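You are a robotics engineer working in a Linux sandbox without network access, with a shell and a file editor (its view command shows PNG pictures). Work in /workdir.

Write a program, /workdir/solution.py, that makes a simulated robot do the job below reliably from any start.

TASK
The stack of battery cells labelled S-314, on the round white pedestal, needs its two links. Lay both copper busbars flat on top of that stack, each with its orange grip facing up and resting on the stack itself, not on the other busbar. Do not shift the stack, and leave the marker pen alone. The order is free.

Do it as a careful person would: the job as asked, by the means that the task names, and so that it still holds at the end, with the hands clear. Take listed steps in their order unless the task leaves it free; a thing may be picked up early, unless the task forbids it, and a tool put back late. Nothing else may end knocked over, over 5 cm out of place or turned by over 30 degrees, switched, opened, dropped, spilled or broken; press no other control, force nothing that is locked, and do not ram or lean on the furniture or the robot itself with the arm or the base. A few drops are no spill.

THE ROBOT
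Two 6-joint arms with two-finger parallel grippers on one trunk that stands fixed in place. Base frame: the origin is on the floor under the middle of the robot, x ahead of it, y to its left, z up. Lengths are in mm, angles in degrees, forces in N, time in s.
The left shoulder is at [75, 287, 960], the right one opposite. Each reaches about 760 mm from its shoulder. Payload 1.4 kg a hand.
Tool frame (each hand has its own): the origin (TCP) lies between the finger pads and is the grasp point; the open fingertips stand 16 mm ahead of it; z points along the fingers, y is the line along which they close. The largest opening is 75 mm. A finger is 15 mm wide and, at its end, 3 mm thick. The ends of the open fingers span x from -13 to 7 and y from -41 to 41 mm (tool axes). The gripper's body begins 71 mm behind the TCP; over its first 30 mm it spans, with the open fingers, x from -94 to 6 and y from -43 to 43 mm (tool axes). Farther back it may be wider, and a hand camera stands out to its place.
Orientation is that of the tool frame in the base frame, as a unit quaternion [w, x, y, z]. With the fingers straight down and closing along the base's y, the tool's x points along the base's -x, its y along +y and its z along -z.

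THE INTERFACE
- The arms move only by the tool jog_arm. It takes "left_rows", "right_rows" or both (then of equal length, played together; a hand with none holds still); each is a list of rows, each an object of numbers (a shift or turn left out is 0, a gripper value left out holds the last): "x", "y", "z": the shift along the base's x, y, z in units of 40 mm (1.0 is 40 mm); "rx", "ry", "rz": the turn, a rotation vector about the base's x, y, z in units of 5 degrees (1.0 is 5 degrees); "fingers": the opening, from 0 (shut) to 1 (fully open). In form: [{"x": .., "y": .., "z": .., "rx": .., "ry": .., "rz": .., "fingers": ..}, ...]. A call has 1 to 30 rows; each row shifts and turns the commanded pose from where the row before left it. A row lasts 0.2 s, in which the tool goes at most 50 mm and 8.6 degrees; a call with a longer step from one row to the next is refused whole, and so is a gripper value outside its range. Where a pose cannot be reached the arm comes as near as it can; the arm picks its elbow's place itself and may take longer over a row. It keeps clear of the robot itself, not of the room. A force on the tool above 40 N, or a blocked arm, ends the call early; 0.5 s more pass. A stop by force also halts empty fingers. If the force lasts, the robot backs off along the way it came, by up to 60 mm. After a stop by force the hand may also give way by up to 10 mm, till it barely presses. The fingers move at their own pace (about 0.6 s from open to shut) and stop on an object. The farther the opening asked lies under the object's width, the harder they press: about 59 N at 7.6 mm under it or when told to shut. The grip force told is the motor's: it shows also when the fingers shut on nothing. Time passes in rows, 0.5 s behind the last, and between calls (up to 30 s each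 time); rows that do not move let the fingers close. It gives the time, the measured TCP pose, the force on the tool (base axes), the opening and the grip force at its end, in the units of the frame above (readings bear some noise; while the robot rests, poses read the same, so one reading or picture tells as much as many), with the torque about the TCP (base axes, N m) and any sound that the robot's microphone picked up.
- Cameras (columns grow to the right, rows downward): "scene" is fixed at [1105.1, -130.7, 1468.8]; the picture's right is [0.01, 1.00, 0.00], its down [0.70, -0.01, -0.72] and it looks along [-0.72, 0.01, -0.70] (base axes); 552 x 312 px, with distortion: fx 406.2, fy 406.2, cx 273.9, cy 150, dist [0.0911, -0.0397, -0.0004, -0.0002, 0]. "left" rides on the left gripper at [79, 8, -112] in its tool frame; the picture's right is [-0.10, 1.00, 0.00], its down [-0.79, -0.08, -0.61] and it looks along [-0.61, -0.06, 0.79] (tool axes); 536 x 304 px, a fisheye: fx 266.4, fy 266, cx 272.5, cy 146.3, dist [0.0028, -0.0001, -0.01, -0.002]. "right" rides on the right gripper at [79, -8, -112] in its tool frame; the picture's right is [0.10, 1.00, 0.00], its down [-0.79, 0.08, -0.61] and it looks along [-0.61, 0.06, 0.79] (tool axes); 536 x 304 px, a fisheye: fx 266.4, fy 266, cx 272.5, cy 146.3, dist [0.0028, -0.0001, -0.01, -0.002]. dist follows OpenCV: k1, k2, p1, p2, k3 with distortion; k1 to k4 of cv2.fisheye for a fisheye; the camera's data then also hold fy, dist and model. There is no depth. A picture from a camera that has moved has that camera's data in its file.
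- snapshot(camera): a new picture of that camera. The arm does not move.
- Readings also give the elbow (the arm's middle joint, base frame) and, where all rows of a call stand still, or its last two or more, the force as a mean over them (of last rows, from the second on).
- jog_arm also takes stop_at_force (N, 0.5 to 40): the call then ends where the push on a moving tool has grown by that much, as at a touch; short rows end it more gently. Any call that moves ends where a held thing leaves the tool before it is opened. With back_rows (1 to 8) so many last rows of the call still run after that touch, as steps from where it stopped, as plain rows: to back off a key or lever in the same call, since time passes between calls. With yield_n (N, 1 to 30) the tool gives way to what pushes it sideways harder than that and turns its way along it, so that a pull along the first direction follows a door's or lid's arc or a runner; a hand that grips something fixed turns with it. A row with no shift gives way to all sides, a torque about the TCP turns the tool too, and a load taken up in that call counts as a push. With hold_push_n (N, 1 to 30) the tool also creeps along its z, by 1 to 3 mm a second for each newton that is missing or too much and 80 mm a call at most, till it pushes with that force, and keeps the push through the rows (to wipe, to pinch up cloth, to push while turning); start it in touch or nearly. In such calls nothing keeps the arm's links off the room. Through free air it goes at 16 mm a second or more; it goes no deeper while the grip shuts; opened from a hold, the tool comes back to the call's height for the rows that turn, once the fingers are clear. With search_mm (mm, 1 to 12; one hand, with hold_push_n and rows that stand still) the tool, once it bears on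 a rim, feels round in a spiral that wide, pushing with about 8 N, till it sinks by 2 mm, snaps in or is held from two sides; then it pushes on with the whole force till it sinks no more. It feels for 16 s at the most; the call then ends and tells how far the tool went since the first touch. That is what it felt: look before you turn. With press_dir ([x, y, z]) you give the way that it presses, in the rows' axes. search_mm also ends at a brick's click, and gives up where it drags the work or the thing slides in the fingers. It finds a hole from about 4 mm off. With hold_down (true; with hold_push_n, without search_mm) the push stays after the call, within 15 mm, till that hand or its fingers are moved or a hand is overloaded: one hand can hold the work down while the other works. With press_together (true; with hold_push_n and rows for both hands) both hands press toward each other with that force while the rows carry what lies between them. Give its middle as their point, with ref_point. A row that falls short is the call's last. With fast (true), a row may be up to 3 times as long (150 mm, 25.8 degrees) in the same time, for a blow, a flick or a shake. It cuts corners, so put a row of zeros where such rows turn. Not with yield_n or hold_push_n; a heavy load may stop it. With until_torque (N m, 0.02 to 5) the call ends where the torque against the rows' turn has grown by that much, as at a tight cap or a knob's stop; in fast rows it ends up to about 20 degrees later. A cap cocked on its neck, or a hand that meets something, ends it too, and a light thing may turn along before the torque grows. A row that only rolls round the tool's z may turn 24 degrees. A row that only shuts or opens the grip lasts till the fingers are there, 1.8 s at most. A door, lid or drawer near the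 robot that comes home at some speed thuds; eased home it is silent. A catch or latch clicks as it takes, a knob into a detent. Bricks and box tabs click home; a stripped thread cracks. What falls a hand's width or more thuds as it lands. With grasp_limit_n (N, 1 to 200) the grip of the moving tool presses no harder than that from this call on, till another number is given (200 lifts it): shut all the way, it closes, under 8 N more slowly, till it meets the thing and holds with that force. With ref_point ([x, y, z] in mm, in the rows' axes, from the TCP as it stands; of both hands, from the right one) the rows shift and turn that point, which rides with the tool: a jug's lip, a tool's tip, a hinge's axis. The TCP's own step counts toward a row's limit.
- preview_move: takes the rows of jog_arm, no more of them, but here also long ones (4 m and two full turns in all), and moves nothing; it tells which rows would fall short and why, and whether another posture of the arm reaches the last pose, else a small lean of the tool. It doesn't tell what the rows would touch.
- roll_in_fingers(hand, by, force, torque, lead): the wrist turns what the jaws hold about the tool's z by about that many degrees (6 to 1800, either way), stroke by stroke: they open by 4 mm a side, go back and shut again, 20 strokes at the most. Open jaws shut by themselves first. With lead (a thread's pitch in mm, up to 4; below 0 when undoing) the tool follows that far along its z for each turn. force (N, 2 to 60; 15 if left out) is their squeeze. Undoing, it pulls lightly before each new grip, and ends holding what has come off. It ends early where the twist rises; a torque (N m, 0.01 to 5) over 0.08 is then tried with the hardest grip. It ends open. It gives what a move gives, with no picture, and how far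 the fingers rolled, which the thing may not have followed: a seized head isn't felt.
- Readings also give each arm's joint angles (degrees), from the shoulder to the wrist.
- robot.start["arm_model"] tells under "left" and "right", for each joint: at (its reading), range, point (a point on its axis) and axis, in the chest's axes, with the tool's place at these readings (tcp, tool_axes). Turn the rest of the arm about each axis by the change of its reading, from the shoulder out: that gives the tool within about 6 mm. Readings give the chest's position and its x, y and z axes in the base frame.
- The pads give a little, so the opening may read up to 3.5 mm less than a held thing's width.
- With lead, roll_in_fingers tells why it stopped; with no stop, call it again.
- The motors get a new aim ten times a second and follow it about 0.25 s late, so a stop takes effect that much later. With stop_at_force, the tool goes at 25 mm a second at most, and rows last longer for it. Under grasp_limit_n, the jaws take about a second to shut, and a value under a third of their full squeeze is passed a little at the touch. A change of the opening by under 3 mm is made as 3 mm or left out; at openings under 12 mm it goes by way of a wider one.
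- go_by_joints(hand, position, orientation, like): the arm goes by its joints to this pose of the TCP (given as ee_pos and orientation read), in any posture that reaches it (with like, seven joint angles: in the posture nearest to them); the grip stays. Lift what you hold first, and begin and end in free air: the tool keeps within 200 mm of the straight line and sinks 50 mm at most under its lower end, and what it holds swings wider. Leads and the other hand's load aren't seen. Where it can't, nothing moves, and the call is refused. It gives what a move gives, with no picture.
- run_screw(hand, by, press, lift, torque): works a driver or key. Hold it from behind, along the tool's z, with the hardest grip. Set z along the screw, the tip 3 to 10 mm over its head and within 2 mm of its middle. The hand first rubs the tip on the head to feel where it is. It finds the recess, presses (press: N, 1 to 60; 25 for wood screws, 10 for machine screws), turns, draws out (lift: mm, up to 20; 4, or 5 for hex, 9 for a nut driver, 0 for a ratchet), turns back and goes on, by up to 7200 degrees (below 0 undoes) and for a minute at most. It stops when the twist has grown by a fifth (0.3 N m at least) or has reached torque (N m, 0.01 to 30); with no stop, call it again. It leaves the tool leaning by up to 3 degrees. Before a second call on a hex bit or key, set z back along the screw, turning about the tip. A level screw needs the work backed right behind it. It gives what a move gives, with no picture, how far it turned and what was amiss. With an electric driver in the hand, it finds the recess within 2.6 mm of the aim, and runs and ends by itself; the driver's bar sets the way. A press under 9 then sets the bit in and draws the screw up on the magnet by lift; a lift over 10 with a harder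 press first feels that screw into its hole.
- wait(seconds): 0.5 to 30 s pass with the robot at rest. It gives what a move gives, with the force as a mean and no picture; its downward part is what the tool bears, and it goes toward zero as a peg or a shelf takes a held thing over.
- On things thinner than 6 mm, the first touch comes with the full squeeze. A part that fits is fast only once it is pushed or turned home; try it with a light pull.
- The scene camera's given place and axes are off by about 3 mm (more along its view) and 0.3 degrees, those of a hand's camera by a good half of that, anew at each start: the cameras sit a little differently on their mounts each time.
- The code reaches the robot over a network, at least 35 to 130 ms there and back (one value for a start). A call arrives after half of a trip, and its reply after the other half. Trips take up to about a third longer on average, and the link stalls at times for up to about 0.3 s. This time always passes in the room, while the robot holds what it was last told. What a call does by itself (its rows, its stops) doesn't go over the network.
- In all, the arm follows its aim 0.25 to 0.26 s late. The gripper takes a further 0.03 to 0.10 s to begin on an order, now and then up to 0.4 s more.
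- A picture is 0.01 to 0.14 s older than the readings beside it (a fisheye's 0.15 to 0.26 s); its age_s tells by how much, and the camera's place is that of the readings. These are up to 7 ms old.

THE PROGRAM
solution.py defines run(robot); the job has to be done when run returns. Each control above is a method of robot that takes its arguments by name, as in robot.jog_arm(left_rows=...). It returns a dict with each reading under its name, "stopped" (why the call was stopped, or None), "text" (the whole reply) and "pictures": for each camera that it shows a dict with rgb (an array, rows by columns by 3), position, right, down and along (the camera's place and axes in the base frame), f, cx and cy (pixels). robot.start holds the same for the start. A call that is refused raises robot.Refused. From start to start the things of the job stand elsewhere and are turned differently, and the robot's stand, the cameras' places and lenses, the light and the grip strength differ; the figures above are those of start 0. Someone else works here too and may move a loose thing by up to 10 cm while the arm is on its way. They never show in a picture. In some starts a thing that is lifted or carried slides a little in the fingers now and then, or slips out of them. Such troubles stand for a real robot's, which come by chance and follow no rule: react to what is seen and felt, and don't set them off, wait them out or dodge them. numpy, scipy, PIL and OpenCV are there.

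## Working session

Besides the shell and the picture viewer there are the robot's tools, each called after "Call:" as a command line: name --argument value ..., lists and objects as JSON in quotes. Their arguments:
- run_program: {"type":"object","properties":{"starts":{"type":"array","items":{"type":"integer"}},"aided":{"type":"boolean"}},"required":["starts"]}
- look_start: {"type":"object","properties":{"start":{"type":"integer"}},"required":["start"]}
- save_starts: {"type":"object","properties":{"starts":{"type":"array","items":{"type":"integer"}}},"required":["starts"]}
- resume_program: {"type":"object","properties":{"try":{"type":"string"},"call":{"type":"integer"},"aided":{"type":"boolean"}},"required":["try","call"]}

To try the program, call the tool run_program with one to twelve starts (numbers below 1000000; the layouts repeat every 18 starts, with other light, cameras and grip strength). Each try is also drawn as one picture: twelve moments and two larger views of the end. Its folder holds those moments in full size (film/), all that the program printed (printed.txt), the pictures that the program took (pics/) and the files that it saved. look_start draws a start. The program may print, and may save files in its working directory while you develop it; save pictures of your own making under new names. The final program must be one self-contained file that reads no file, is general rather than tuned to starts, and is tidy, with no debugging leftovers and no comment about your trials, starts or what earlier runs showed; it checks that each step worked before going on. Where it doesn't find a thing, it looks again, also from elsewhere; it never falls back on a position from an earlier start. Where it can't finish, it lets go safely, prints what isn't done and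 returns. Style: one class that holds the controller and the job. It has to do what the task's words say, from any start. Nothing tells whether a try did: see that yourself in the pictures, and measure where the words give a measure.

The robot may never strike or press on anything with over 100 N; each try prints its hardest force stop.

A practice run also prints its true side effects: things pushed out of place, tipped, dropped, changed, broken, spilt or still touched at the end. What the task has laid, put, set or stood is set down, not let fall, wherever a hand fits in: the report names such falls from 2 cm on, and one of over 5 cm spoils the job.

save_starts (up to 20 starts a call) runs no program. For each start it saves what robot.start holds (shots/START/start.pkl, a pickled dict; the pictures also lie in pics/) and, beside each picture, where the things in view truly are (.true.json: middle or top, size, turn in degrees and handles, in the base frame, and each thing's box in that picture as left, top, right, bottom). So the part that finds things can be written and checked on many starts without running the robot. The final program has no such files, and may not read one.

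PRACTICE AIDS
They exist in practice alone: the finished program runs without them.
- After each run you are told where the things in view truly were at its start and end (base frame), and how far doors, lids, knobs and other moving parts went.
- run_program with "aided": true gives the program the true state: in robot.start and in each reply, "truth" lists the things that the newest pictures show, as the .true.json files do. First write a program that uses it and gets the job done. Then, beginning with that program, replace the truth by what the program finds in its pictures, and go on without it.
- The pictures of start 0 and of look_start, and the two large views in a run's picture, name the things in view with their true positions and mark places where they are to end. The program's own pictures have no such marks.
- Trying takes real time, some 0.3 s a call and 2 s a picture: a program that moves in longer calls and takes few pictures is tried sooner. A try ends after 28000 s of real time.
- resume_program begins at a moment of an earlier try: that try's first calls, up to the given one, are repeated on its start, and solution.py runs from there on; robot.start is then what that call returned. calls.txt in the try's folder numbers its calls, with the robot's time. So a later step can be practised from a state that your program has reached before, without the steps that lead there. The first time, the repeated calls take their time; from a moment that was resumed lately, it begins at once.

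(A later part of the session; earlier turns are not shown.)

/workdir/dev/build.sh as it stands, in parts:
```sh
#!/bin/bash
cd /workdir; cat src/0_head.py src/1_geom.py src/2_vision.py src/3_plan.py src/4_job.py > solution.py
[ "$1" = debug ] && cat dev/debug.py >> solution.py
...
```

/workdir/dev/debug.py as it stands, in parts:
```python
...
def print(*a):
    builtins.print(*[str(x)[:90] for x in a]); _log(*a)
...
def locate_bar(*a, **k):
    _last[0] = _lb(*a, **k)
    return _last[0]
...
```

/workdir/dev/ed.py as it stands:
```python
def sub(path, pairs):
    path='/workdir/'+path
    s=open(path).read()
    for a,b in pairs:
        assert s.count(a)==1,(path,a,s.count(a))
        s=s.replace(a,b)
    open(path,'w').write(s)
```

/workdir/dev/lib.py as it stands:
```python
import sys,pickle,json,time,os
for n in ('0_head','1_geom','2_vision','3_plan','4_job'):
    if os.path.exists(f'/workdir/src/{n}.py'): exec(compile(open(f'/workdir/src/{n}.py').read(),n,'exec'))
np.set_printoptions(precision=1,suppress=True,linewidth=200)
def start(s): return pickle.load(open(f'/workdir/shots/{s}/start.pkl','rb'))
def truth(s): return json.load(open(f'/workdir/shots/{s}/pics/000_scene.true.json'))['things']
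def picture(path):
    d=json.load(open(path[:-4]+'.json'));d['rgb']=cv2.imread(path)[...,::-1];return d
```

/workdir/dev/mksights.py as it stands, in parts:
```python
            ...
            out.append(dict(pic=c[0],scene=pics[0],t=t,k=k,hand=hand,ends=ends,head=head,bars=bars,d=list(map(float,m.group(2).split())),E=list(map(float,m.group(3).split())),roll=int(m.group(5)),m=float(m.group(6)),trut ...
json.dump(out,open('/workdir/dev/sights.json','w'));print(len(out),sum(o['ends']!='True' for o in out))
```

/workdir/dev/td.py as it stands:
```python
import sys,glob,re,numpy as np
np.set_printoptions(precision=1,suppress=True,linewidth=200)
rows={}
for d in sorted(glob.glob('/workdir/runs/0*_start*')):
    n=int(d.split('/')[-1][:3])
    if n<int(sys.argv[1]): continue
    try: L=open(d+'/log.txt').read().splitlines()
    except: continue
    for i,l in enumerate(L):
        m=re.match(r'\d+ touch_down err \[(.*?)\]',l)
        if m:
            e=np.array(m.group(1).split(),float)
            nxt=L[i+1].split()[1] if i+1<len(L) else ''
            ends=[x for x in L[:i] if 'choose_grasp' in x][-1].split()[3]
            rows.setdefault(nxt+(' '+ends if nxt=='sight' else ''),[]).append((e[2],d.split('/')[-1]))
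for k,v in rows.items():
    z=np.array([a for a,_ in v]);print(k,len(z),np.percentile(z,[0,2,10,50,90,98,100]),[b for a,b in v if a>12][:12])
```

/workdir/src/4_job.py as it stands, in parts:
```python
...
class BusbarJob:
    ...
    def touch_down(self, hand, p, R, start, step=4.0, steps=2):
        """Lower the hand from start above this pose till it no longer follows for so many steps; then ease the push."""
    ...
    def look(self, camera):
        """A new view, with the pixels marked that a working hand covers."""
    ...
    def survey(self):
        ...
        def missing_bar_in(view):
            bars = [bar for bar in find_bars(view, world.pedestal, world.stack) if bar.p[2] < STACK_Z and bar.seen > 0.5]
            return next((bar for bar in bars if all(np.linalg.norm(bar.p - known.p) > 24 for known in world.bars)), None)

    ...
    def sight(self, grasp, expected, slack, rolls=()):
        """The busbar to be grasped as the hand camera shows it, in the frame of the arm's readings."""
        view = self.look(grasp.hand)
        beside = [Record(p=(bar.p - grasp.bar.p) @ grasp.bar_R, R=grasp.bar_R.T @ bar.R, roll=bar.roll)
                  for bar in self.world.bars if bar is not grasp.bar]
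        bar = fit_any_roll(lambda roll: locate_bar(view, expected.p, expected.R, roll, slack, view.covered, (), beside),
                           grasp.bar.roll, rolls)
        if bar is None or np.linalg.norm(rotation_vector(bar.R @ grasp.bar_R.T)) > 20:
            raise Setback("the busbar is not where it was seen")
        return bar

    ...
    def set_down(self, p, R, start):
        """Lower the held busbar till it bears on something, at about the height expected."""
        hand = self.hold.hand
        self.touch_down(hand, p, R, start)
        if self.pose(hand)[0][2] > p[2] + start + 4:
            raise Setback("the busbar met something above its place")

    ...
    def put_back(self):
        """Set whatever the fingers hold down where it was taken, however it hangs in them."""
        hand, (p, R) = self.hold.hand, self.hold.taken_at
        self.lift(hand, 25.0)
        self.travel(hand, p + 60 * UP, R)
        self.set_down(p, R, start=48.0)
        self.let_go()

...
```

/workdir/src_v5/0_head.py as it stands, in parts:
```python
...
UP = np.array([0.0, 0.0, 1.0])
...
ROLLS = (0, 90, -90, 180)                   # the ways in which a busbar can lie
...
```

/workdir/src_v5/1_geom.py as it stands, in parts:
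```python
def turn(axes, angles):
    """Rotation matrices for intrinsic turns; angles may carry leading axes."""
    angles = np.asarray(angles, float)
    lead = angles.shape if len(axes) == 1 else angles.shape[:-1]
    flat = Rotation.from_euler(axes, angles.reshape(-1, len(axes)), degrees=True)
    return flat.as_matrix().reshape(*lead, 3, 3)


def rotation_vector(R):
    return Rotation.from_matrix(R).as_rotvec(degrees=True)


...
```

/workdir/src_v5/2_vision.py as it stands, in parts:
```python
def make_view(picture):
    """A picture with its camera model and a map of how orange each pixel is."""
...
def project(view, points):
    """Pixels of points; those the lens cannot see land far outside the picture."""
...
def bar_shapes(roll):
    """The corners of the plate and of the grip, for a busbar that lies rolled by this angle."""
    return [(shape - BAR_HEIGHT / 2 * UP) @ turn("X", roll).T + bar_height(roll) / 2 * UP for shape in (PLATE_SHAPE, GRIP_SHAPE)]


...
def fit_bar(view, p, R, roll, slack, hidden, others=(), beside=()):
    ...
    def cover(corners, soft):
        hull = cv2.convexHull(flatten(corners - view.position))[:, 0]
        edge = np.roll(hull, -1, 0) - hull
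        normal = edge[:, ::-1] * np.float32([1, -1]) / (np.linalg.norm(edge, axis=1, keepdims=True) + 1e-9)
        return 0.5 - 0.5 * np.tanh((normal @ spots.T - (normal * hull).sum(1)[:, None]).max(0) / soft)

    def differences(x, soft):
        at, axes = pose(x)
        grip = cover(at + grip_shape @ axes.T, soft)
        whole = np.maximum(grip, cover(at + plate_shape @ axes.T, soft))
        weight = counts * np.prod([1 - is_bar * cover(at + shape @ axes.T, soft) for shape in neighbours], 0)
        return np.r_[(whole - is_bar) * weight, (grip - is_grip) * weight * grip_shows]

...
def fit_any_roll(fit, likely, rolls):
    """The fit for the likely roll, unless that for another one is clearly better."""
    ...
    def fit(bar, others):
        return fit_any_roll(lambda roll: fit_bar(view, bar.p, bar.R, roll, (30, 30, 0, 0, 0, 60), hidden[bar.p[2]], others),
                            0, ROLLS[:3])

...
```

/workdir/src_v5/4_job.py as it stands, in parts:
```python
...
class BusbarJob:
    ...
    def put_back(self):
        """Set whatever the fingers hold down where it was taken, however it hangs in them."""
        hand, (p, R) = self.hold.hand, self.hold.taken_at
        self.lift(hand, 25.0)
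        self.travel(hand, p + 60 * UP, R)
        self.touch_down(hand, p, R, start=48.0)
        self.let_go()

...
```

```bash
cd /workdir && cat > /tmp/e1.py <<'E'
exec(open('/workdir/dev/ed.py').read())
sub('src/4_job.py',[
('''        self.set_down(p, R, start=48.0)
''','''        self.touch_down(hand, p, R, start=48.0)
'''),
('''np.linalg.norm(bar.p - known.p) > 24 for''','''np.linalg.norm(bar.p - known.p) > 35 for'''),
])
E
python3 /tmp/e1.py && dev/build.sh debug
```

```text
1383 solution.py
```

Call:
run_program --starts '[153,146,151,156,157,158,159,160,161,162,163,164]' --aided true

```text
start 153: the program ran to its end; ended at 284 s after 175 calls; force stops 0; side effects: none; picture: runs/034_start153/film.png
truly, at the start (base frame, mm): copper busbar middle [569.0, 57.0, 777.0], turned 53.0 degrees; cell stack middle [713.0, -107.0, 818.0], turned 65.0 degrees; copper busbar middle [549.0, 156.0, 777.0], turned -78.0 degrees
truly, at the end (base frame, mm): copper busbar middle [723.0, -90.0, 868.0], turned 148.0 degrees; cell stack middle [713.0, -107.0, 818.0], turned 65.0 degrees; copper busbar middle [706.0, -125.0, 868.0], turned -34.0 degrees
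Setback: something has been moved.
Setback: stopped in row 5 (left hand): the held thing left the tool; the commanded pose is
Setback: the busbar is not where it was seen.
Setback: stopped in row 5 (right hand): the held thing left the tool; the commanded pose i
Both busbars lie on the stack.

start 146: the program ran to its end; ended at 143 s after 106 calls; force stops 0; side effects: none; picture: runs/034_start146/film.png
truly, at the start (base frame, mm): copper busbar middle [483.0, -42.0, 777.0], turned 127.0 degrees; cell stack middle [692.0, -13.0, 818.0], turned 99.0 degrees; copper busbar middle [559.0, 112.0, 777.0], turned 170.0 degrees
truly, at the end (base frame, mm): copper busbar middle [707.0, 4.0, 871.0], turned 114.0 degrees; cell stack middle [692.0, -13.0, 818.0], turned 99.0 degrees; copper busbar middle [678.0, -28.0, 871.0], turned 112.0 degrees
Setback: the busbar is not where it was seen.
Both busbars lie on the stack.

start 151: the program ran to its end; ended at 246 s after 159 calls; force stops 0; side effects: none; picture: runs/034_start151/film.png
truly, at the start (base frame, mm): copper busbar middle [530.0, 72.0, 777.0], turned -60.0 degrees; cell stack middle [681.0, -61.0, 818.0], turned 80.0 degrees; copper busbar middle [596.0, 107.0, 777.0], turned 158.0 degrees
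truly, at the end (base frame, mm): copper busbar middle [703.0, -54.0, 871.0], turned -113.0 degrees; cell stack middle [681.0, -61.0, 818.0], turned 80.0 degrees; copper busbar middle [656.0, -45.0, 871.0], turned 70.0 degrees
Setback: stopped in row 5 (left hand): the held thing left the tool; the commanded pose is
Setback: stopped in row 5 (left hand): the held thing left the tool; the commanded pose is
Both busbars lie on the stack.

start 156: the program ran to its end; ended at 104 s after 76 calls; force stops 0; side effects: none; picture: runs/034_start156/film.png
truly, at the start (base frame, mm): copper busbar middle [658.0, -218.0, 777.0], turned -43.0 degrees; cell stack middle [821.0, -184.0, 818.0], turned -110.0 degrees; copper busbar middle [540.0, -32.0, 777.0], turned 160.0 degrees
truly, at the end (base frame, mm): copper busbar middle [827.0, -205.0, 871.0], turned -88.0 degrees; cell stack middle [821.0, -184.0, 818.0], turned -110.0 degrees; copper busbar middle [784.0, -199.0, 872.0], turned 88.0 degrees
Both busbars lie on the stack.

start 157: the program ran to its end; ended at 130 s after 93 calls; force stops 0; side effects: none; picture: runs/034_start157/film.png
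truly, at the start (base frame, mm): copper busbar middle [552.0, -15.0, 777.0], turned -1.0 degrees; cell stack middle [781.0, -27.0, 818.0], turned 20.0 degrees; copper busbar middle [513.0, 144.0, 777.0], turned -105.0 degrees
truly, at the end (base frame, mm): copper busbar middle [772.0, -32.0, 868.0], turned -71.0 degrees; cell stack middle [781.0, -27.0, 818.0], turned 20.0 degrees; copper busbar middle [732.0, -46.0, 873.0], turned -70.0 degrees
Both busbars lie on the stack.

start 158: the program ran to its end; ended at 228 s after 159 calls; force stops 0; side effects: none; picture: runs/034_start158/film.png
truly, at the start (base frame, mm): copper busbar middle [610.0, -61.0, 777.0], turned -125.0 degrees; cell stack middle [704.0, -149.0, 818.0], turned 54.0 degrees; copper busbar middle [550.0, 115.0, 777.0], turned 118.0 degrees
truly, at the end (base frame, mm): copper busbar middle [693.0, -164.0, 868.0], turned 140.0 degrees; cell stack middle [704.0, -149.0, 818.0], turned 54.0 degrees; copper busbar middle [716.0, -132.0, 868.0], turned 140.0 degrees
Setback: stopped in row 7 (right hand): the held thing left the tool; the commanded pose i
Setback: the busbar lies another way up than it seemed from afar.
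Both busbars lie on the stack.

start 159: the program ran to its end; ended at 95 s after 71 calls; force stops 0; side effects: none; picture: runs/034_start159/film.png
truly, at the start (base frame, mm): copper busbar middle [509.0, -71.0, 777.0], turned -100.0 degrees; cell stack middle [678.0, -141.0, 818.0], turned 126.0 degrees; copper busbar middle [445.0, 72.0, 777.0], turned 94.0 degrees
truly, at the end (base frame, mm): copper busbar middle [667.0, -129.0, 868.0], turned -140.0 degrees; cell stack middle [678.0, -141.0, 818.0], turned 126.0 degrees; copper busbar middle [648.0, -91.0, 873.0], turned 44.0 degrees
Both busbars lie on the stack.

start 160: the program ran to its end; ended at 133 s after 95 calls; force stops 0; side effects: none; picture: runs/034_start160/film.png
truly, at the start (base frame, mm): copper busbar middle [500.0, -63.0, 777.0], turned -20.0 degrees; cell stack middle [716.0, 52.0, 818.0], turned -133.0 degrees; copper busbar middle [536.0, 144.0, 777.0], turned -16.0 degrees
truly, at the end (base frame, mm): copper busbar middle [710.0, 43.0, 868.0], turned -42.0 degrees; cell stack middle [716.0, 52.0, 818.0], turned -133.0 degrees; copper busbar middle [678.0, 16.0, 873.0], turned -43.0 degrees
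Setback: something has been moved.
Both busbars lie on the stack.

start 161: the program ran to its end; ended at 147 s after 108 calls; force stops 0; side effects: none; picture: runs/034_start161/film.png
truly, at the start (base frame, mm): copper busbar middle [583.0, 76.0, 777.0], turned -32.0 degrees; cell stack middle [631.0, -97.0, 818.0], turned -180.0 degrees; copper busbar middle [433.0, 75.0, 777.0], turned 176.0 degrees; marker pen middle [660.0, 189.0, 779.0], turned -135.0 degrees
truly, at the end (base frame, mm): copper busbar middle [613.0, -94.0, 868.0], turned -82.0 degrees; cell stack middle [631.0, -97.0, 818.0], turned -180.0 degrees; copper busbar middle [650.0, -91.0, 868.0], turned 99.0 degrees
Setback: something has been moved.
Both busbars lie on the stack.

start 162: the program ran to its end; ended at 132 s after 96 calls; force stops 0; side effects: none; picture: runs/034_start162/film.png
truly, at the start (base frame, mm): copper busbar middle [622.0, -148.0, 777.0], turned 113.0 degrees; cell stack middle [767.0, -100.0, 818.0], turned 161.0 degrees; copper busbar middle [506.0, 136.0, 777.0], turned 58.0 degrees
truly, at the end (base frame, mm): copper busbar middle [756.0, -100.0, 868.0], turned 79.0 degrees; cell stack middle [767.0, -100.0, 818.0], turned 161.0 degrees; copper busbar middle [718.0, -84.0, 873.0], turned 75.0 degrees
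Both busbars lie on the stack.

start 163: the program ran to its end; ended at 204 s after 150 calls; force stops 0; side effects: none; picture: runs/034_start163/film.png
truly, at the start (base frame, mm): copper busbar middle [535.0, 85.0, 777.0], turned -167.0 degrees; cell stack middle [650.0, -109.0, 818.0], turned 56.0 degrees; copper busbar middle [593.0, 160.0, 777.0], turned -15.0 degrees
truly, at the end (base frame, mm): copper busbar middle [662.0, -95.0, 868.0], turned -37.0 degrees; cell stack middle [650.0, -109.0, 818.0], turned 56.0 degrees; copper busbar middle [635.0, -124.0, 868.0], turned -37.0 degrees
Setback: stopped in row 5 (right hand): the held thing left the tool; the commanded pose i
Both busbars lie on the stack.

start 164: the program ran to its end; ended at 131 s after 101 calls; force stops 0; side effects: none; picture: runs/034_start164/film.png
truly, at the start (base frame, mm): copper busbar middle [483.0, -42.0, 777.0], turned 127.0 degrees; cell stack middle [692.0, -13.0, 818.0], turned 99.0 degrees; copper busbar middle [559.0, 112.0, 777.0], turned 170.0 degrees; marker pen middle [667.0, 181.0, 779.0], turned -135.0 degrees
truly, at the end (base frame, mm): copper busbar middle [709.0, 6.0, 871.0], turned 112.0 degrees; cell stack middle [692.0, -13.0, 818.0], turned 99.0 degrees; copper busbar middle [678.0, -27.0, 871.0], turned 113.0 degrees
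Both busbars lie on the stack.
```

```bash
cd /workdir && for s in 146 153; do grep -B6 -A3 "not where" runs/034_start$s/log.txt | cut -c1-210; echo; done; python3 dev/td.py 34
```

```text
6 survey stack [694.6 -13.8] y99 [561.2 110.6 770. ] y171 r0 m0.07 s1.13 | [485.4 -42.7 770. ] y127 r0 m0.10 s1.02 [483 -42 777 y127 t0] [559 112 777 y170 t0]
6 choose_grasp right ends=True cost 0 head 397 tilt 45 layer right [483 -42 777 y127 t0] [559 112 777 y170 t0]
12 sight d[  0.2   0.2 -10.9] E[ 1.3  6.1 -0.9] miss[-57.3  -1.4  47.1] r0 m0.04 str293 [483 -42 777 y127 t0] [559 112 777 y170 t0]
Setback: the busbar is not where it was seen.
19 survey stack [694.6 -13.8] y99 [546.9 -84.1 770. ] y122 r0 m0.10 s1.04 | [561.2 110.6 770. ] y171 r0 m0.07 s1.13 [545 -83 777 y121 t0] [559 112 777 y170 t0]
19 choose_grasp right ends=True cost 0 head 392 tilt 45 layer right [545 -83 777 y121 t0] [559 112 777 y170 t0]
26 sight d[ -1.6   1.  -10.9] E[ 1.4  5.1 -1.2] miss[-55.   -0.4  51.1] r0 m0.07 str330 [545 -83 777 y121 t0] [559 112 777 y170 t0]

27 sight d[ 3.1 -6.7  4. ] E[ 2.1  7.  -0.7] miss[-11.6  -0.6  33.3] r0 m0.04 str475 [614 105 777 y53 t0] [549 156 777 y-78 t0]
32 touch_down err [ 0.5 -0.4  0.1] str462 [614 104 777 y53 t0] [549 156 777 y-78 t0]
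32 sight d[ 3.  -5.1  4.7] E[ 2.1  7.  -0.1] miss[ 3.9 -2.3  1. ] r0 m0.08 str460 [614 104 777 y53 t0] [549 156 777 y-78 t0]
Setback: stopped in row 5 (left hand): the held thing left the tool; the commanded pose is now the measured one.
42 survey stack [ 714.5 -104.6] y65 [549.3 159.1 770. ] y102 r0 m0.09 s1.07 | [619.1  92.4 770. ] y57 r0 m0.10 s1.08 [619 89 777 y57 t0] [549 156 777 y-78 t0]
42 choose_grasp left ends=True cost 15 head 327 tilt 45 layer right [619 89 777 y57 t0] [549 156 777 y-78 t0]
Setback: the busbar is not where it was seen.
55 survey stack [ 714.5 -104.6] y65 [549.2 159.2 770. ] y102 r0 m0.09 s1.07 | [619.1  92.4 770. ] y57 r0 m0.10 s1.08 [619 89 777 y57 t0] [549 156 777 y-78 t0]
55 choose_grasp left ends=True cost 16 head 372 tilt 45 layer right [619 89 777 y57 t0] [549 156 777 y-78 t0]
61 sight d[ 3.7 -3.1  4.2] E[ 0.4  1.7 -1.4] miss[-54.3   2.9  37.9] r0 m0.09 str333 [619 89 777 y57 t0] [549 156 777 y-78 t0]

sight ends=True 34 [-1.4 -0.6 -0.1  3.1  6.1  7.9  9.3] []
measure_held 38 [-7.5 -5.9 -4.  -0.3  2.9  7.8  9.4] []
sight ends=False 15 [-0.7  0.1  2.2  4.1  8.2 11.9 12.8] ['034_start158']
let_go 14 [-11.3  -9.7  -5.1  -0.6   3.1   4.8   5.3] []
```

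View /workdir/runs/034_start153/film.png

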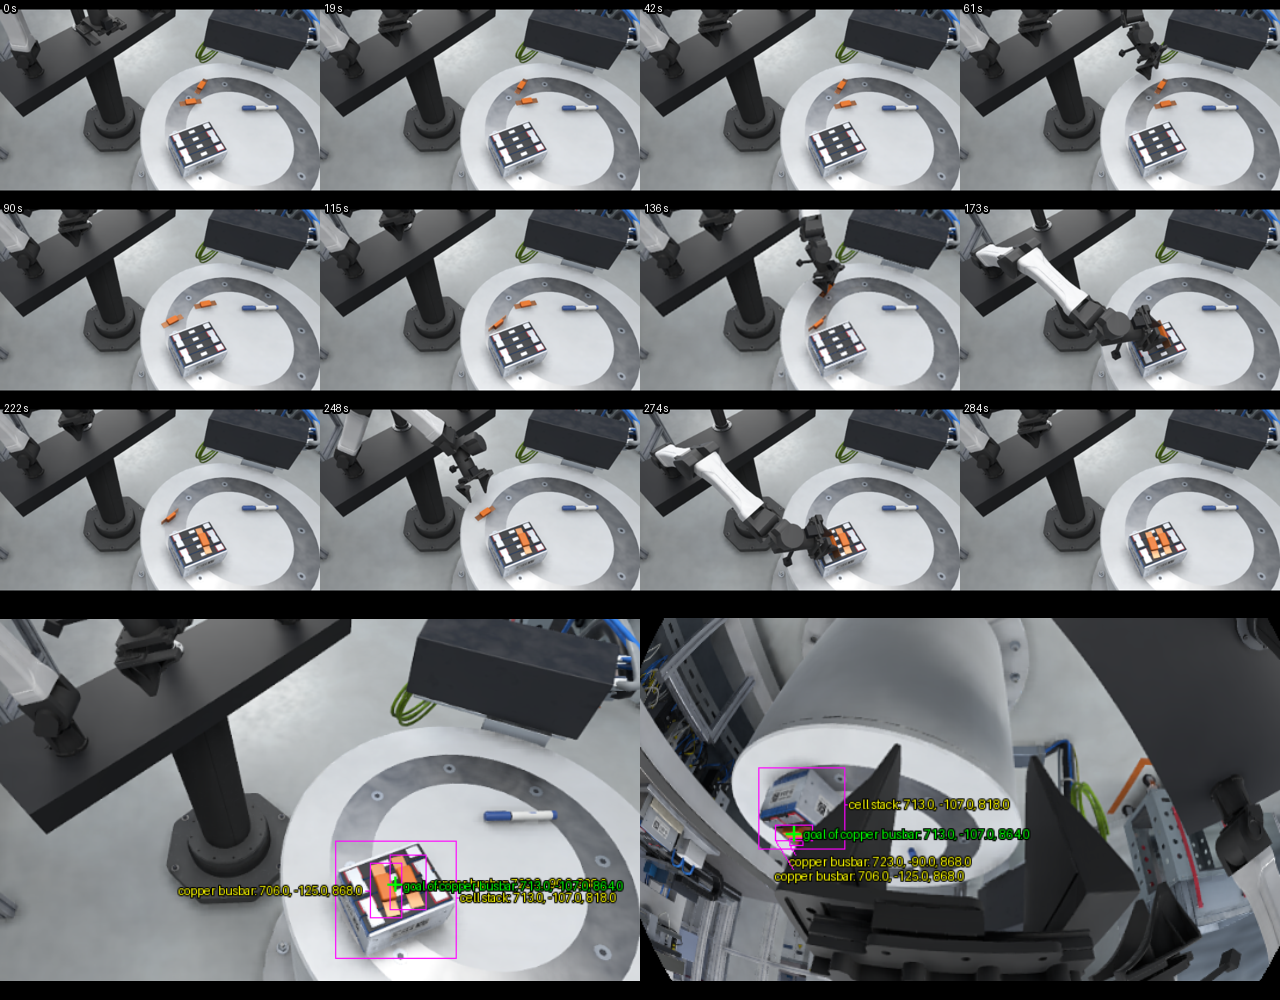

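```bash
cd /workdir && cat dev/pics.py; python3 dev/pics.py 034_start153 44 52; grep -n "^4[2-9]\|^5[0-5]" runs/034_start153/cmd.txt | cut -c1-200
```

```text
import glob,os,re,sys
d='/workdir/runs/'+sys.argv[1]
calls=[float(l.split()[1]) for l in open(d+'/calls.txt') if re.match(r'\d+ [\d.]+ s snapshot',l)]
pics=[p for p in sorted(glob.glob(d+'/pics/*.png')) if not os.path.basename(p).startswith('000')]
kind=sys.argv[4] if len(sys.argv)>4 else 't.png'
print(' '.join(p for p,t in zip(pics,calls) if float(sys.argv[2])<=t<=float(sys.argv[3]) and kind in p))
/workdir/runs/034_start153/pics/033_left.png
13:42 move/travel/rest/survey left p [ 219.   157.2 1031.8] lead [-2.4  1.7 -2.1] q [-42.  -15.5 105.3  75.2   0.1   0.4] qa-q [-0.4  0.7  0. ] bias [-0.  -0.1  0. ] F [3.4, -1.3, 1.5] [619 89 777 y57
14:49 move/travel/come_near/approach/take left p [571.2 122.9 834.2] lead [-1.9  1.6 -9.8] q [-16.5  39.6  94.6   1.9 -11.5 -11.3] qa-q [ 1.   0.2 -0.4] bias [ 0.   0.  -0.2] F [-0.7, 0.2, 1.8] [619 8
15:55 move/travel/rest/survey left p [ 219.3  157.1 1031.6] lead [-2.4  1.5 -2.2] q [-41.8 -15.8 105.6  74.9  -0.2  -0.3] qa-q [-0.   0.5  0.3] bias [ 0.1 -0.1 -0.1] F [1.6, -0.8, 2.3] [619 89 777 y57
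```

```bash
cd /workdir && cat > /tmp/t.py <<'E'
exec(open('/workdir/dev/lib.py').read())
view=make_view(picture('/workdir/runs/034_start153/pics/033_left.png')); view.covered=view.grey<0.3*view.level
bar=Record(p=np.array([619.1,92.4,770]),R=turn('Z',57),roll=0); b=Record(p=np.array([549.3,159.1,770]),R=turn('Z',102),roll=0)
beside=[Record(p=(b.p-bar.p)@bar.R,R=bar.R.T@b.R,roll=0)]
img=view.rgb.copy()
def draw(bar,c):
    for sh in bar_shapes(bar.roll):
        px=project(view,bar.p+sh@bar.R.T); cv2.polylines(img,[cv2.convexHull(px.astype(np.int32))],True,c,1)
draw(bar,(0,255,0));draw(b,(0,255,0))
for bs in (beside,()):
  for roll in ROLLS:
    r=locate_bar(view,bar.p,bar.R,roll,(20,20,20,4,4,8),view.covered,(),bs)
    print(roll,r and (r.p-bar.p,rotation_vector(r.R@bar.R.T),r.misfit))
    if r and roll==0: draw(r,(0,0,255))
cv2.imwrite('/workdir/m0.png',cv2.resize(img[...,::-1],None,fx=2,fy=2))
E
python3 /tmp/t.py
```

```text
0 (array([ 15.7, -12.3,   2.2]), array([12.6, 12.1, 10.3]), np.float32(0.037111815))
90 None
-90 None
180 (array([ 25.3, -19.6,  -3.7]), array([12.2, 14.6,  9.1]), np.float32(0.07151721))
0 (array([ 6.2, -6.1,  3.9]), array([ 3.4,  2. , -0.9]), np.float32(0.049175628))
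90 (array([ 35.7, -24.5, -10.6]), array([-15.5, -29.4,   0.6]), np.float32(0.36775526))
-90 (array([ 34.1, -26.5, -16.7]), array([11.3, 14.7, -2.7]), np.float32(0.3960639))
180 (array([ 13. , -11.3,  -1.3]), array([ 1. ,  4.7, 20.6]), np.float32(0.36802328))
```

View /workdir/m0.png

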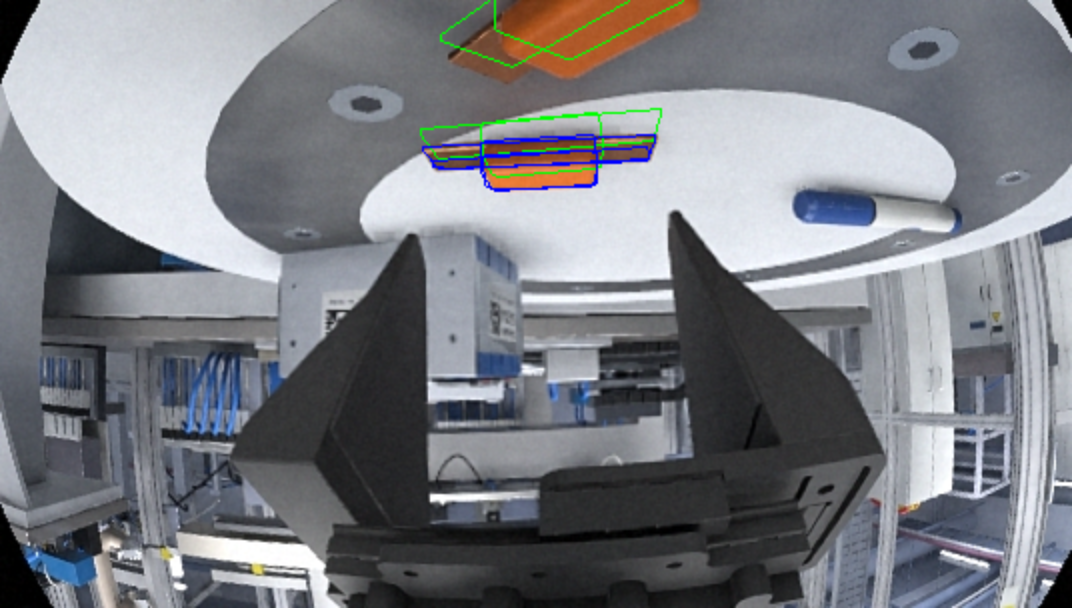

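```bash
cd /workdir && python3 dev/mksights.py && cat dev/t9.py | head -30 && cat > dev/t11.py <<'E'
exec(open('/workdir/dev/lib.py').read())
src=open('/workdir/src/2_vision.py').read()
ns={}
for name,rep in (('rigid',None),('shift',("cover(at + shape @ axes.T, soft) for shape in neighbours","cover(at + shape @ R.T, soft) for shape in neighbours"))):
    g=dict(globals()); s=src
    if rep: assert rep[0] in s; s=s.replace(*rep)
    exec(s,g); ns[name]=g['locate_bar']
S=[s for s in json.load(open('/workdir/dev/sights.json')) if s['k']==1 and len(s['bars'])==2]
out=[]
for s in S[int(sys.argv[1])::2]:
    view=make_view(picture(s['pic'])); view.covered=view.grey<0.3*view.level
    bars=[Record(p=np.array(b[0]),yaw=b[1],roll=b[2],R=turn('Z',b[1])) for b in s['bars']]
    bar=min(bars,key=lambda b:np.linalg.norm(project(view,b.p+7*UP)-[272,90]))
    beside=[Record(p=(b.p-bar.p)@bar.R,R=bar.R.T@b.R,roll=b.roll) for b in bars if b is not bar]
    res=[]
    for f,bs in ((ns['rigid'],()),(ns['rigid'],beside),(ns['shift'],beside)):
        r=f(view,bar.p,bar.R,s['roll'] if abs(s['roll'])!=90 else bar.roll,(20,20,20,4,4,8),view.covered,(),bs)
        res.append(None if r is None else np.r_[(r.p-bar.p)@turn('Z',s['head']),rotation_vector(r.R@bar.R.T)@turn('Z',s['head']),r.misfit])
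    if any(r is None for r in res) or np.abs(np.ptp(res,axis=0)[:6]/[3,3,3,2,2,2]).max()>1:
        print('/'.join(s['pic'].split('/')[3::2])[:24].ljust(24),s['ends'][0],str(s['roll']).ljust(4),f"{bar.p[2]:.0f}",'|'.join(('None' if r is None else ' '.join(f'{v:3.0f}' for v in r[:6])+f' m{r[6]:.2f}').ljust(30) for r in res),flush=True)
print(len(S))
E
(python3 dev/t11.py 0 > /tmp/a0.txt & python3 dev/t11.py 1 > /tmp/a1.txt; wait); cat /tmp/a0.txt /tmp/a1.txt | cut -c1-190
```

```text
847 242
exec(open('/workdir/dev/lib.py').read())
import re,glob
def B(p,y): return Record(p=np.array(p),R=turn('Z',y),yaw=y,roll=0)
cases=[('081',B([788.9,-68,863.5],127-180),None),('189',B([758.7,-94,863.5],138-180),B([785.6,-62.1,863.5],125))]+[(n,B([749.1,-70.8,863.5],116-180),B([786,-61.9,863.5],126)) for n in ('205','219','234','250','269')]
for n,b,o in cases:
    v=make_view(picture(f'/workdir/runs/031_start77/pics/{n}_right.png')); v.covered=v.grey<0.3*v.level
    for mode in ('mask','group','group-t'):
        others=[o] if o and mode=='mask' else []
        beside=[Record(p=(o.p-b.p)@b.R,R=b.R.T@o.R,roll=0)] if o and mode!='mask' else []
        r=locate_bar(v,b.p,b.R,0,(20,20,20,4,4,8) if mode!='group-t' else (20,20,20,1,1,2),v.covered,others,beside)
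        print(n,mode,None if r is None else f"d{r.p-b.p} E{rotation_vector(r.R@b.R.T)@turn('Z',b.yaw+90)} m{r.misfit:.2f}")
030_start143/140_right.p T 0    864 -44   1   7  -4 -30   2 m0.19 |  2   4  -1  -0   1   2 m0.01 | -2   3  -0  -1   3   1 m0.01 
031_start140/196_right.p T 0    864 -20  -4  -9   2 -17   1 m0.12 | 10  -5 -16  -2   4   1 m0.01 |  9  -5 -16  -2   4   1 m0.01 
031_start141/170_left.pn T 0    864 -48  -4   2   8  -7  12 m0.10 | -0   6  -9  -2   6   1 m0.01 |  4   6 -11  -1   2   8 m0.03 
031_start141/209_left.pn T 0    864 -29   3  -3  -1  -9 -11 m0.09 |  1   5 -10  -2   2  -2 m0.02 | -2   5 -10  -2   1  -2 m0.02 
031_start62/165_right.pn T 180  770   1  -0  -2   2   3  -1 m0.23 |  2   0  -2   3   3   2 m0.05 |  1  -0  -2   2   3  -1 m0.05 
031_start77/189_right.pn T 0    864 -33  16  -7  -5  -7   4 m0.08 |  5  12 -15  -1   4  -4 m0.02 | -3  13 -13  -3   1  -5 m0.02 
031_start77/219_right.pn T 0    864 None                          | -3  10 -13  -2   4  -4 m0.02 | -5  10 -12  -2   5  -2 m0.02 
031_start77/250_right.pn T 0    864 None                          | -2  10 -13  -3   4  -5 m0.01 | -4  10 -13  -2   4  -2 m0.02 
031_start96/205_right.pn T 0    864 -24  10  15   1   6 -10 m0.24 | 13   6   4  -2   4   2 m0.05 | 11   6   4  -2   7   1 m0.05 
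033_start151/008_left.pn T 0    770 -45  -4  15  -5 -13  28 m0.48 | 22 -10   5  -6   1   3 m0.03 |  7 -10   9  -6   7   9 m0.03 
033_start153/100_left.pn F 180  770   1  -5  13   1  -7  -1 m0.18 | 11  -6   5   1  -1  -1 m0.01 | 10  -6   5   1  -2  -1 m0.01 
033_start153/135_right.p T 180  770   2  -8  -5  -1   3   2 m0.35 | 15  -8 -10  -2  -2  -2 m0.10 |  9  -7  -8   1   1   7 m0.09 
033_start153/156_left.pn N -90  770   6  -2   6   5  -9  -2 m0.42 | 12  -3   5  -1   3  -5 m0.03 | 14  -2   4   1  -5  -8 m0.03 
269
030_start140/076_right.p F 0    770  12  -3  -7  -2  -0   3 m0.21 | 18  -2 -11   2   0   5 m0.03 | 18  -2 -11  -0   1   5 m0.03 
031_start139/174_right.p T 0    864 -45   4   3  -4 -16  -8 m0.12 |  4  -1  -6   2   4   1 m0.02 |  6  -0  -7   2   1  -2 m0.02 
031_start140/214_right.p T 0    864 -20  -4  -9   1 -17   1 m0.13 |  8  -6 -16  -2   4   1 m0.01 |  8  -6 -16  -2   4   1 m0.01 
031_start141/194_left.pn T 0    864 -48  -4   2   8  -7  11 m0.10 |  0   5 -10  -2   6   0 m0.02 |  5   6 -11  -1   2   6 m0.03 
031_start62/299_right.pn T 180  770  -2  -0  -3   1   3  -1 m0.20 | -2   0  -3   2   3   1 m0.04 | -2  -0  -3   1   3  -1 m0.04 
031_start77/205_right.pn T 0    864 None                          | -3  10 -13  -3   4  -5 m0.01 | -5  10 -12  -2   5  -3 m0.02 
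031_start77/234_right.pn T 0    864 None                          | -3  10 -13  -2   3  -5 m0.01 | -4  10 -13  -2   4  -3 m0.02 
031_start77/269_right.pn T 0    864 None                          | -4  10 -12  -2   4  -4 m0.01 | -5  11 -12  -2   5  -2 m0.02 
031_start96/162_right.pn T 0    864 -33   7  20  10   4  20 m0.28 | 12  -1   2  -1   3   1 m0.03 | 12  -1   2  -1   4   1 m0.03 
032_start139/156_right.p T 0    864 -31   1   0   0 -12  -3 m0.08 |  0  -0  -6   2   4  -1 m0.02 |  1  -0  -6   1   2  -2 m0.02 
032_start141/152_left.pn T 0    864 -36   2  -1   1 -16   1 m0.11 |  1   5 -11  -1   5   0 m0.01 |  1   5 -11  -1   4   2 m0.02 
033_start145/008_right.p F 0    770  10   1  -6   0  -1  -1 m0.06 | 13   1  -7  -2  -2  -2 m0.02 | 10   1  -6   0  -1  -1 m0.02 
033_start151/027_left.pn T 0    770 None                          | 19 -10   5  -5  -0   3 m0.02 |  9 -10   8  -4   2   9 m0.02 
033_start153/144_right.p F 180  770 -22  -7  16   1  -7  -5 m0.22 |  9  -4  -1   0   0   2 m0.01 |  7  -4  -0   1   0   2 m0.01 
034_start151/008_left.pn T 0    770 None                          | 23 -11   4  -6   1   2 m0.03 |  6 -10   9  -6   7   9 m0.03 
034_start153/014_left.pn T 0    770   9  -2   3   2   4  -2 m0.26 |  6  -1   5   3  11   1 m0.04 |  9  -1   3   2   4  -1 m0.03 
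269
```

```bash
cd /workdir && cat > /tmp/e1.py <<'E'
exec(open('/workdir/dev/ed.py').read())
sub('src/4_job.py',[
('''        view = self.look(grasp.hand)
        beside = [''','''        def fit(roll):
            alone = locate_bar(view, expected.p, expected.R, roll, slack, view.covered)
            if not beside or (alone and alone.misfit < 0.06):
                return alone
            return locate_bar(view, expected.p, expected.R, roll, slack, view.covered, beside=beside)

        view = self.look(grasp.hand)
        beside = ['''),
('''        bar = fit_any_roll(lambda roll: locate_bar(view, expected.p, expected.R, roll, slack, view.covered, (), beside),
                           grasp.bar.roll, rolls)
''','''        bar = fit_any_roll(fit, grasp.bar.roll, rolls)
'''),
])
E
python3 /tmp/e1.py && dev/build.sh debug
```

```text
1388 solution.py
```

Call:
run_program --starts '[165,166,167,168,169,170,171,172,173,174,175,176]' --aided true

```text
start 165: the program ran to its end; ended at 136 s after 98 calls; force stops 0; side effects: none; picture: runs/035_start165/film.png
truly, at the start (base frame, mm): copper busbar middle [491.0, -65.0, 777.0], turned 124.0 degrees; cell stack middle [790.0, -177.0, 818.0], turned -176.0 degrees; copper busbar middle [469.0, 33.0, 777.0], turned -131.0 degrees
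truly, at the end (base frame, mm): copper busbar middle [780.0, -180.0, 868.0], turned 91.0 degrees; cell stack middle [790.0, -177.0, 818.0], turned -176.0 degrees; copper busbar middle [737.0, -184.0, 873.0], turned -87.0 degrees
Setback: something has been moved.
Both busbars lie on the stack.

start 166: the program ran to its end; ended at 134 s after 92 calls; force stops 0; side effects: none; picture: runs/035_start166/film.png
truly, at the start (base frame, mm): copper busbar middle [655.0, -211.0, 777.0], turned -141.0 degrees; cell stack middle [808.0, -135.0, 818.0], turned 45.0 degrees; copper busbar middle [579.0, -5.0, 777.0], turned 84.0 degrees
truly, at the end (base frame, mm): copper busbar middle [765.0, -164.0, 873.0], turned -51.0 degrees; cell stack middle [808.0, -135.0, 818.0], turned 45.0 degrees; copper busbar middle [799.0, -142.0, 868.0], turned 124.0 degrees
Both busbars lie on the stack.

start 167: the program ran to its end; ended at 222 s after 151 calls; force stops 0; side effects: none; picture: runs/035_start167/film.png
truly, at the start (base frame, mm): copper busbar middle [670.0, 50.0, 777.0], turned 23.0 degrees; cell stack middle [786.0, -48.0, 818.0], turned -134.0 degrees; copper busbar middle [508.0, 44.0, 777.0], turned -121.0 degrees
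truly, at the end (base frame, mm): copper busbar middle [743.0, -82.0, 873.0], turned 126.0 degrees; cell stack middle [786.0, -48.0, 818.0], turned -134.0 degrees; copper busbar middle [777.0, -56.0, 868.0], turned -54.0 degrees
Setback: stopped in row 5 (right hand): the held thing left the tool; the commanded pose i
Setback: stopped in row 5 (right hand): the held thing left the tool; the commanded pose i
Both busbars lie on the stack.

start 168: the program ran to its end; ended at 164 s after 111 calls; force stops 0; side effects: none; picture: runs/035_start168/film.png
truly, at the start (base frame, mm): copper busbar middle [472.0, -37.0, 777.0], turned -2.0 degrees; cell stack middle [692.0, -27.0, 818.0], turned 27.0 degrees; copper busbar middle [537.0, 59.0, 777.0], turned 85.0 degrees; marker pen middle [643.0, 77.0, 779.0], turned -135.0 degrees
truly, at the end (base frame, mm): copper busbar middle [710.0, -21.0, 868.0], turned -63.0 degrees; cell stack middle [692.0, -27.0, 818.0], turned 27.0 degrees; copper busbar middle [492.0, 110.0, 777.0], turned 94.0 degrees; marker pen middle [643.0, 77.0, 779.0], turned -135.0 degrees
Setback: something has been moved.
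Setback: stopped in row 10 (right hand): the held thing left the tool; the commanded pose 
Setback: stopped in row 5 (left hand): the held thing left the tool; the commanded pose is
Setback: the right hand did not get where it was sent.
Setback: the right hand did not get where it was sent.
Setback: the right hand did not get where it was sent.
Setback: the right hand did not get where it was sent.
Setback: the right hand did not get where it was sent.
The hands could not be put away: the right hand did not get where it was sent.
Not done: 1 of the two busbars not seen lying on the stack (the right hand did not get whe

start 169: the program ran to its end; ended at 146 s after 113 calls; force stops 0; side effects: none; picture: runs/035_start169/film.png
truly, at the start (base frame, mm): copper busbar middle [530.0, 72.0, 777.0], turned -60.0 degrees; cell stack middle [681.0, -61.0, 818.0], turned 80.0 degrees; copper busbar middle [596.0, 107.0, 777.0], turned 158.0 degrees
truly, at the end (base frame, mm): copper busbar middle [693.0, -74.0, 871.0], turned -114.0 degrees; cell stack middle [681.0, -61.0, 818.0], turned 80.0 degrees; copper busbar middle [662.0, -45.0, 871.0], turned -114.0 degrees
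Both busbars lie on the stack.

start 170: the program ran to its end; ended at 171 s after 125 calls; force stops 0; side effects: none; picture: runs/035_start170/film.png
truly, at the start (base frame, mm): copper busbar middle [537.0, -99.0, 777.0], turned -158.0 degrees; cell stack middle [760.0, -70.0, 818.0], turned -141.0 degrees; copper busbar middle [624.0, 116.0, 777.0], turned -135.0 degrees
truly, at the end (base frame, mm): copper busbar middle [756.0, -75.0, 868.0], turned -50.0 degrees; cell stack middle [760.0, -70.0, 818.0], turned -141.0 degrees; copper busbar middle [719.0, -101.0, 873.0], turned -53.0 degrees
Both busbars lie on the stack.

start 171: the program ran to its end; ended at 227 s after 168 calls; force stops 0; side effects: none; picture: runs/035_start171/film.png
truly, at the start (base frame, mm): copper busbar middle [569.0, 57.0, 777.0], turned 53.0 degrees; cell stack middle [713.0, -107.0, 818.0], turned 65.0 degrees; copper busbar middle [549.0, 156.0, 777.0], turned -78.0 degrees
truly, at the end (base frame, mm): copper busbar middle [735.0, -99.0, 871.0], turned 91.0 degrees; cell stack middle [713.0, -107.0, 818.0], turned 65.0 degrees; copper busbar middle [693.0, -115.0, 871.0], turned -90.0 degrees
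Setback: stopped in row 5 (right hand): the held thing left the tool; the commanded pose i
Setback: stopped in row 5 (left hand): the held thing left the tool; the commanded pose is
Both busbars lie on the stack.

start 172: the program ran to its end; ended at 259 s after 193 calls; force stops 0; side effects: none; picture: runs/035_start172/film.png
truly, at the start (base frame, mm): copper busbar middle [659.0, -18.0, 777.0], turned -165.0 degrees; cell stack middle [685.0, -225.0, 818.0], turned 37.0 degrees; copper busbar middle [579.0, 47.0, 777.0], turned -101.0 degrees
truly, at the end (base frame, mm): copper busbar middle [673.0, -238.0, 868.0], turned 120.0 degrees; cell stack middle [685.0, -225.0, 818.0], turned 37.0 degrees; copper busbar middle [704.0, -214.0, 868.0], turned -65.0 degrees
Setback: something has been moved.
Setback: stopped in row 5 (right hand): the held thing left the tool; the commanded pose i
Both busbars lie on the stack.

start 173: the program ran to its end; ended at 135 s after 102 calls; force stops 0; side effects: none; picture: runs/035_start173/film.png
truly, at the start (base frame, mm): copper busbar middle [523.0, -34.0, 777.0], turned 124.0 degrees; cell stack middle [703.0, -130.0, 818.0], turned 110.0 degrees; copper busbar middle [491.0, 101.0, 777.0], turned -150.0 degrees
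truly, at the end (base frame, mm): copper busbar middle [727.0, -131.0, 871.0], turned 106.0 degrees; cell stack middle [703.0, -130.0, 818.0], turned 110.0 degrees; copper busbar middle [679.0, -130.0, 871.0], turned -78.0 degrees
Both busbars lie on the stack.

start 174: the program ran to its end; ended at 130 s after 93 calls; force stops 0; side effects: none; picture: runs/035_start174/film.png
truly, at the start (base frame, mm): copper busbar middle [658.0, -218.0, 777.0], turned -43.0 degrees; cell stack middle [821.0, -184.0, 818.0], turned -110.0 degrees; copper busbar middle [540.0, -32.0, 777.0], turned 160.0 degrees
truly, at the end (base frame, mm): copper busbar middle [791.0, -194.0, 871.0], turned -89.0 degrees; cell stack middle [821.0, -184.0, 818.0], turned -110.0 degrees; copper busbar middle [829.0, -198.0, 871.0], turned 92.0 degrees
Setback: the busbar is not where it was seen.
Both busbars lie on the stack.

start 175: the program ran to its end; ended at 363 s after 195 calls; force stops 0; side effects: none; picture: runs/035_start175/film.png
truly, at the start (base frame, mm): copper busbar middle [552.0, -15.0, 777.0], turned -1.0 degrees; cell stack middle [781.0, -27.0, 818.0], turned 20.0 degrees; copper busbar middle [513.0, 144.0, 777.0], turned -105.0 degrees; marker pen middle [667.0, 101.0, 779.0], turned -135.0 degrees
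truly, at the end (base frame, mm): copper busbar middle [730.0, -42.0, 873.0], turned -70.0 degrees; cell stack middle [781.0, -27.0, 818.0], turned 20.0 degrees; copper busbar middle [769.0, -26.0, 868.0], turned -69.0 degrees
Setback: stopped in row 17 (right hand): the held thing left the tool; the commanded pose 
Setback: the busbar lies another way up than it seemed from afar.
Setback: stopped in row 5 (left hand): the held thing left the tool; the commanded pose is
Setback: the busbar lies another way up than it seemed from afar.
Setback: the busbar lies another way up than it seemed from afar.
Setback: stopped in row 7 (left hand): the held thing left the tool; the commanded pose is
Both busbars lie on the stack.

start 176: the program ran to its end; ended at 228 s after 145 calls; force stops 0; side effects: none; picture: runs/035_start176/film.png
truly, at the start (base frame, mm): copper busbar middle [610.0, -61.0, 777.0], turned -125.0 degrees; cell stack middle [704.0, -149.0, 818.0], turned 54.0 degrees; copper busbar middle [550.0, 115.0, 777.0], turned 118.0 degrees
truly, at the end (base frame, mm): copper busbar middle [693.0, -164.0, 868.0], turned -43.0 degrees; cell stack middle [704.0, -149.0, 818.0], turned 54.0 degrees; copper busbar middle [720.0, -137.0, 868.0], turned 136.0 degrees
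Setback: the busbar is not where it was seen.
Setback: the fingers did not get round the grip.
Setback: the fingers did not get round the grip.
Both busbars lie on the stack.
```

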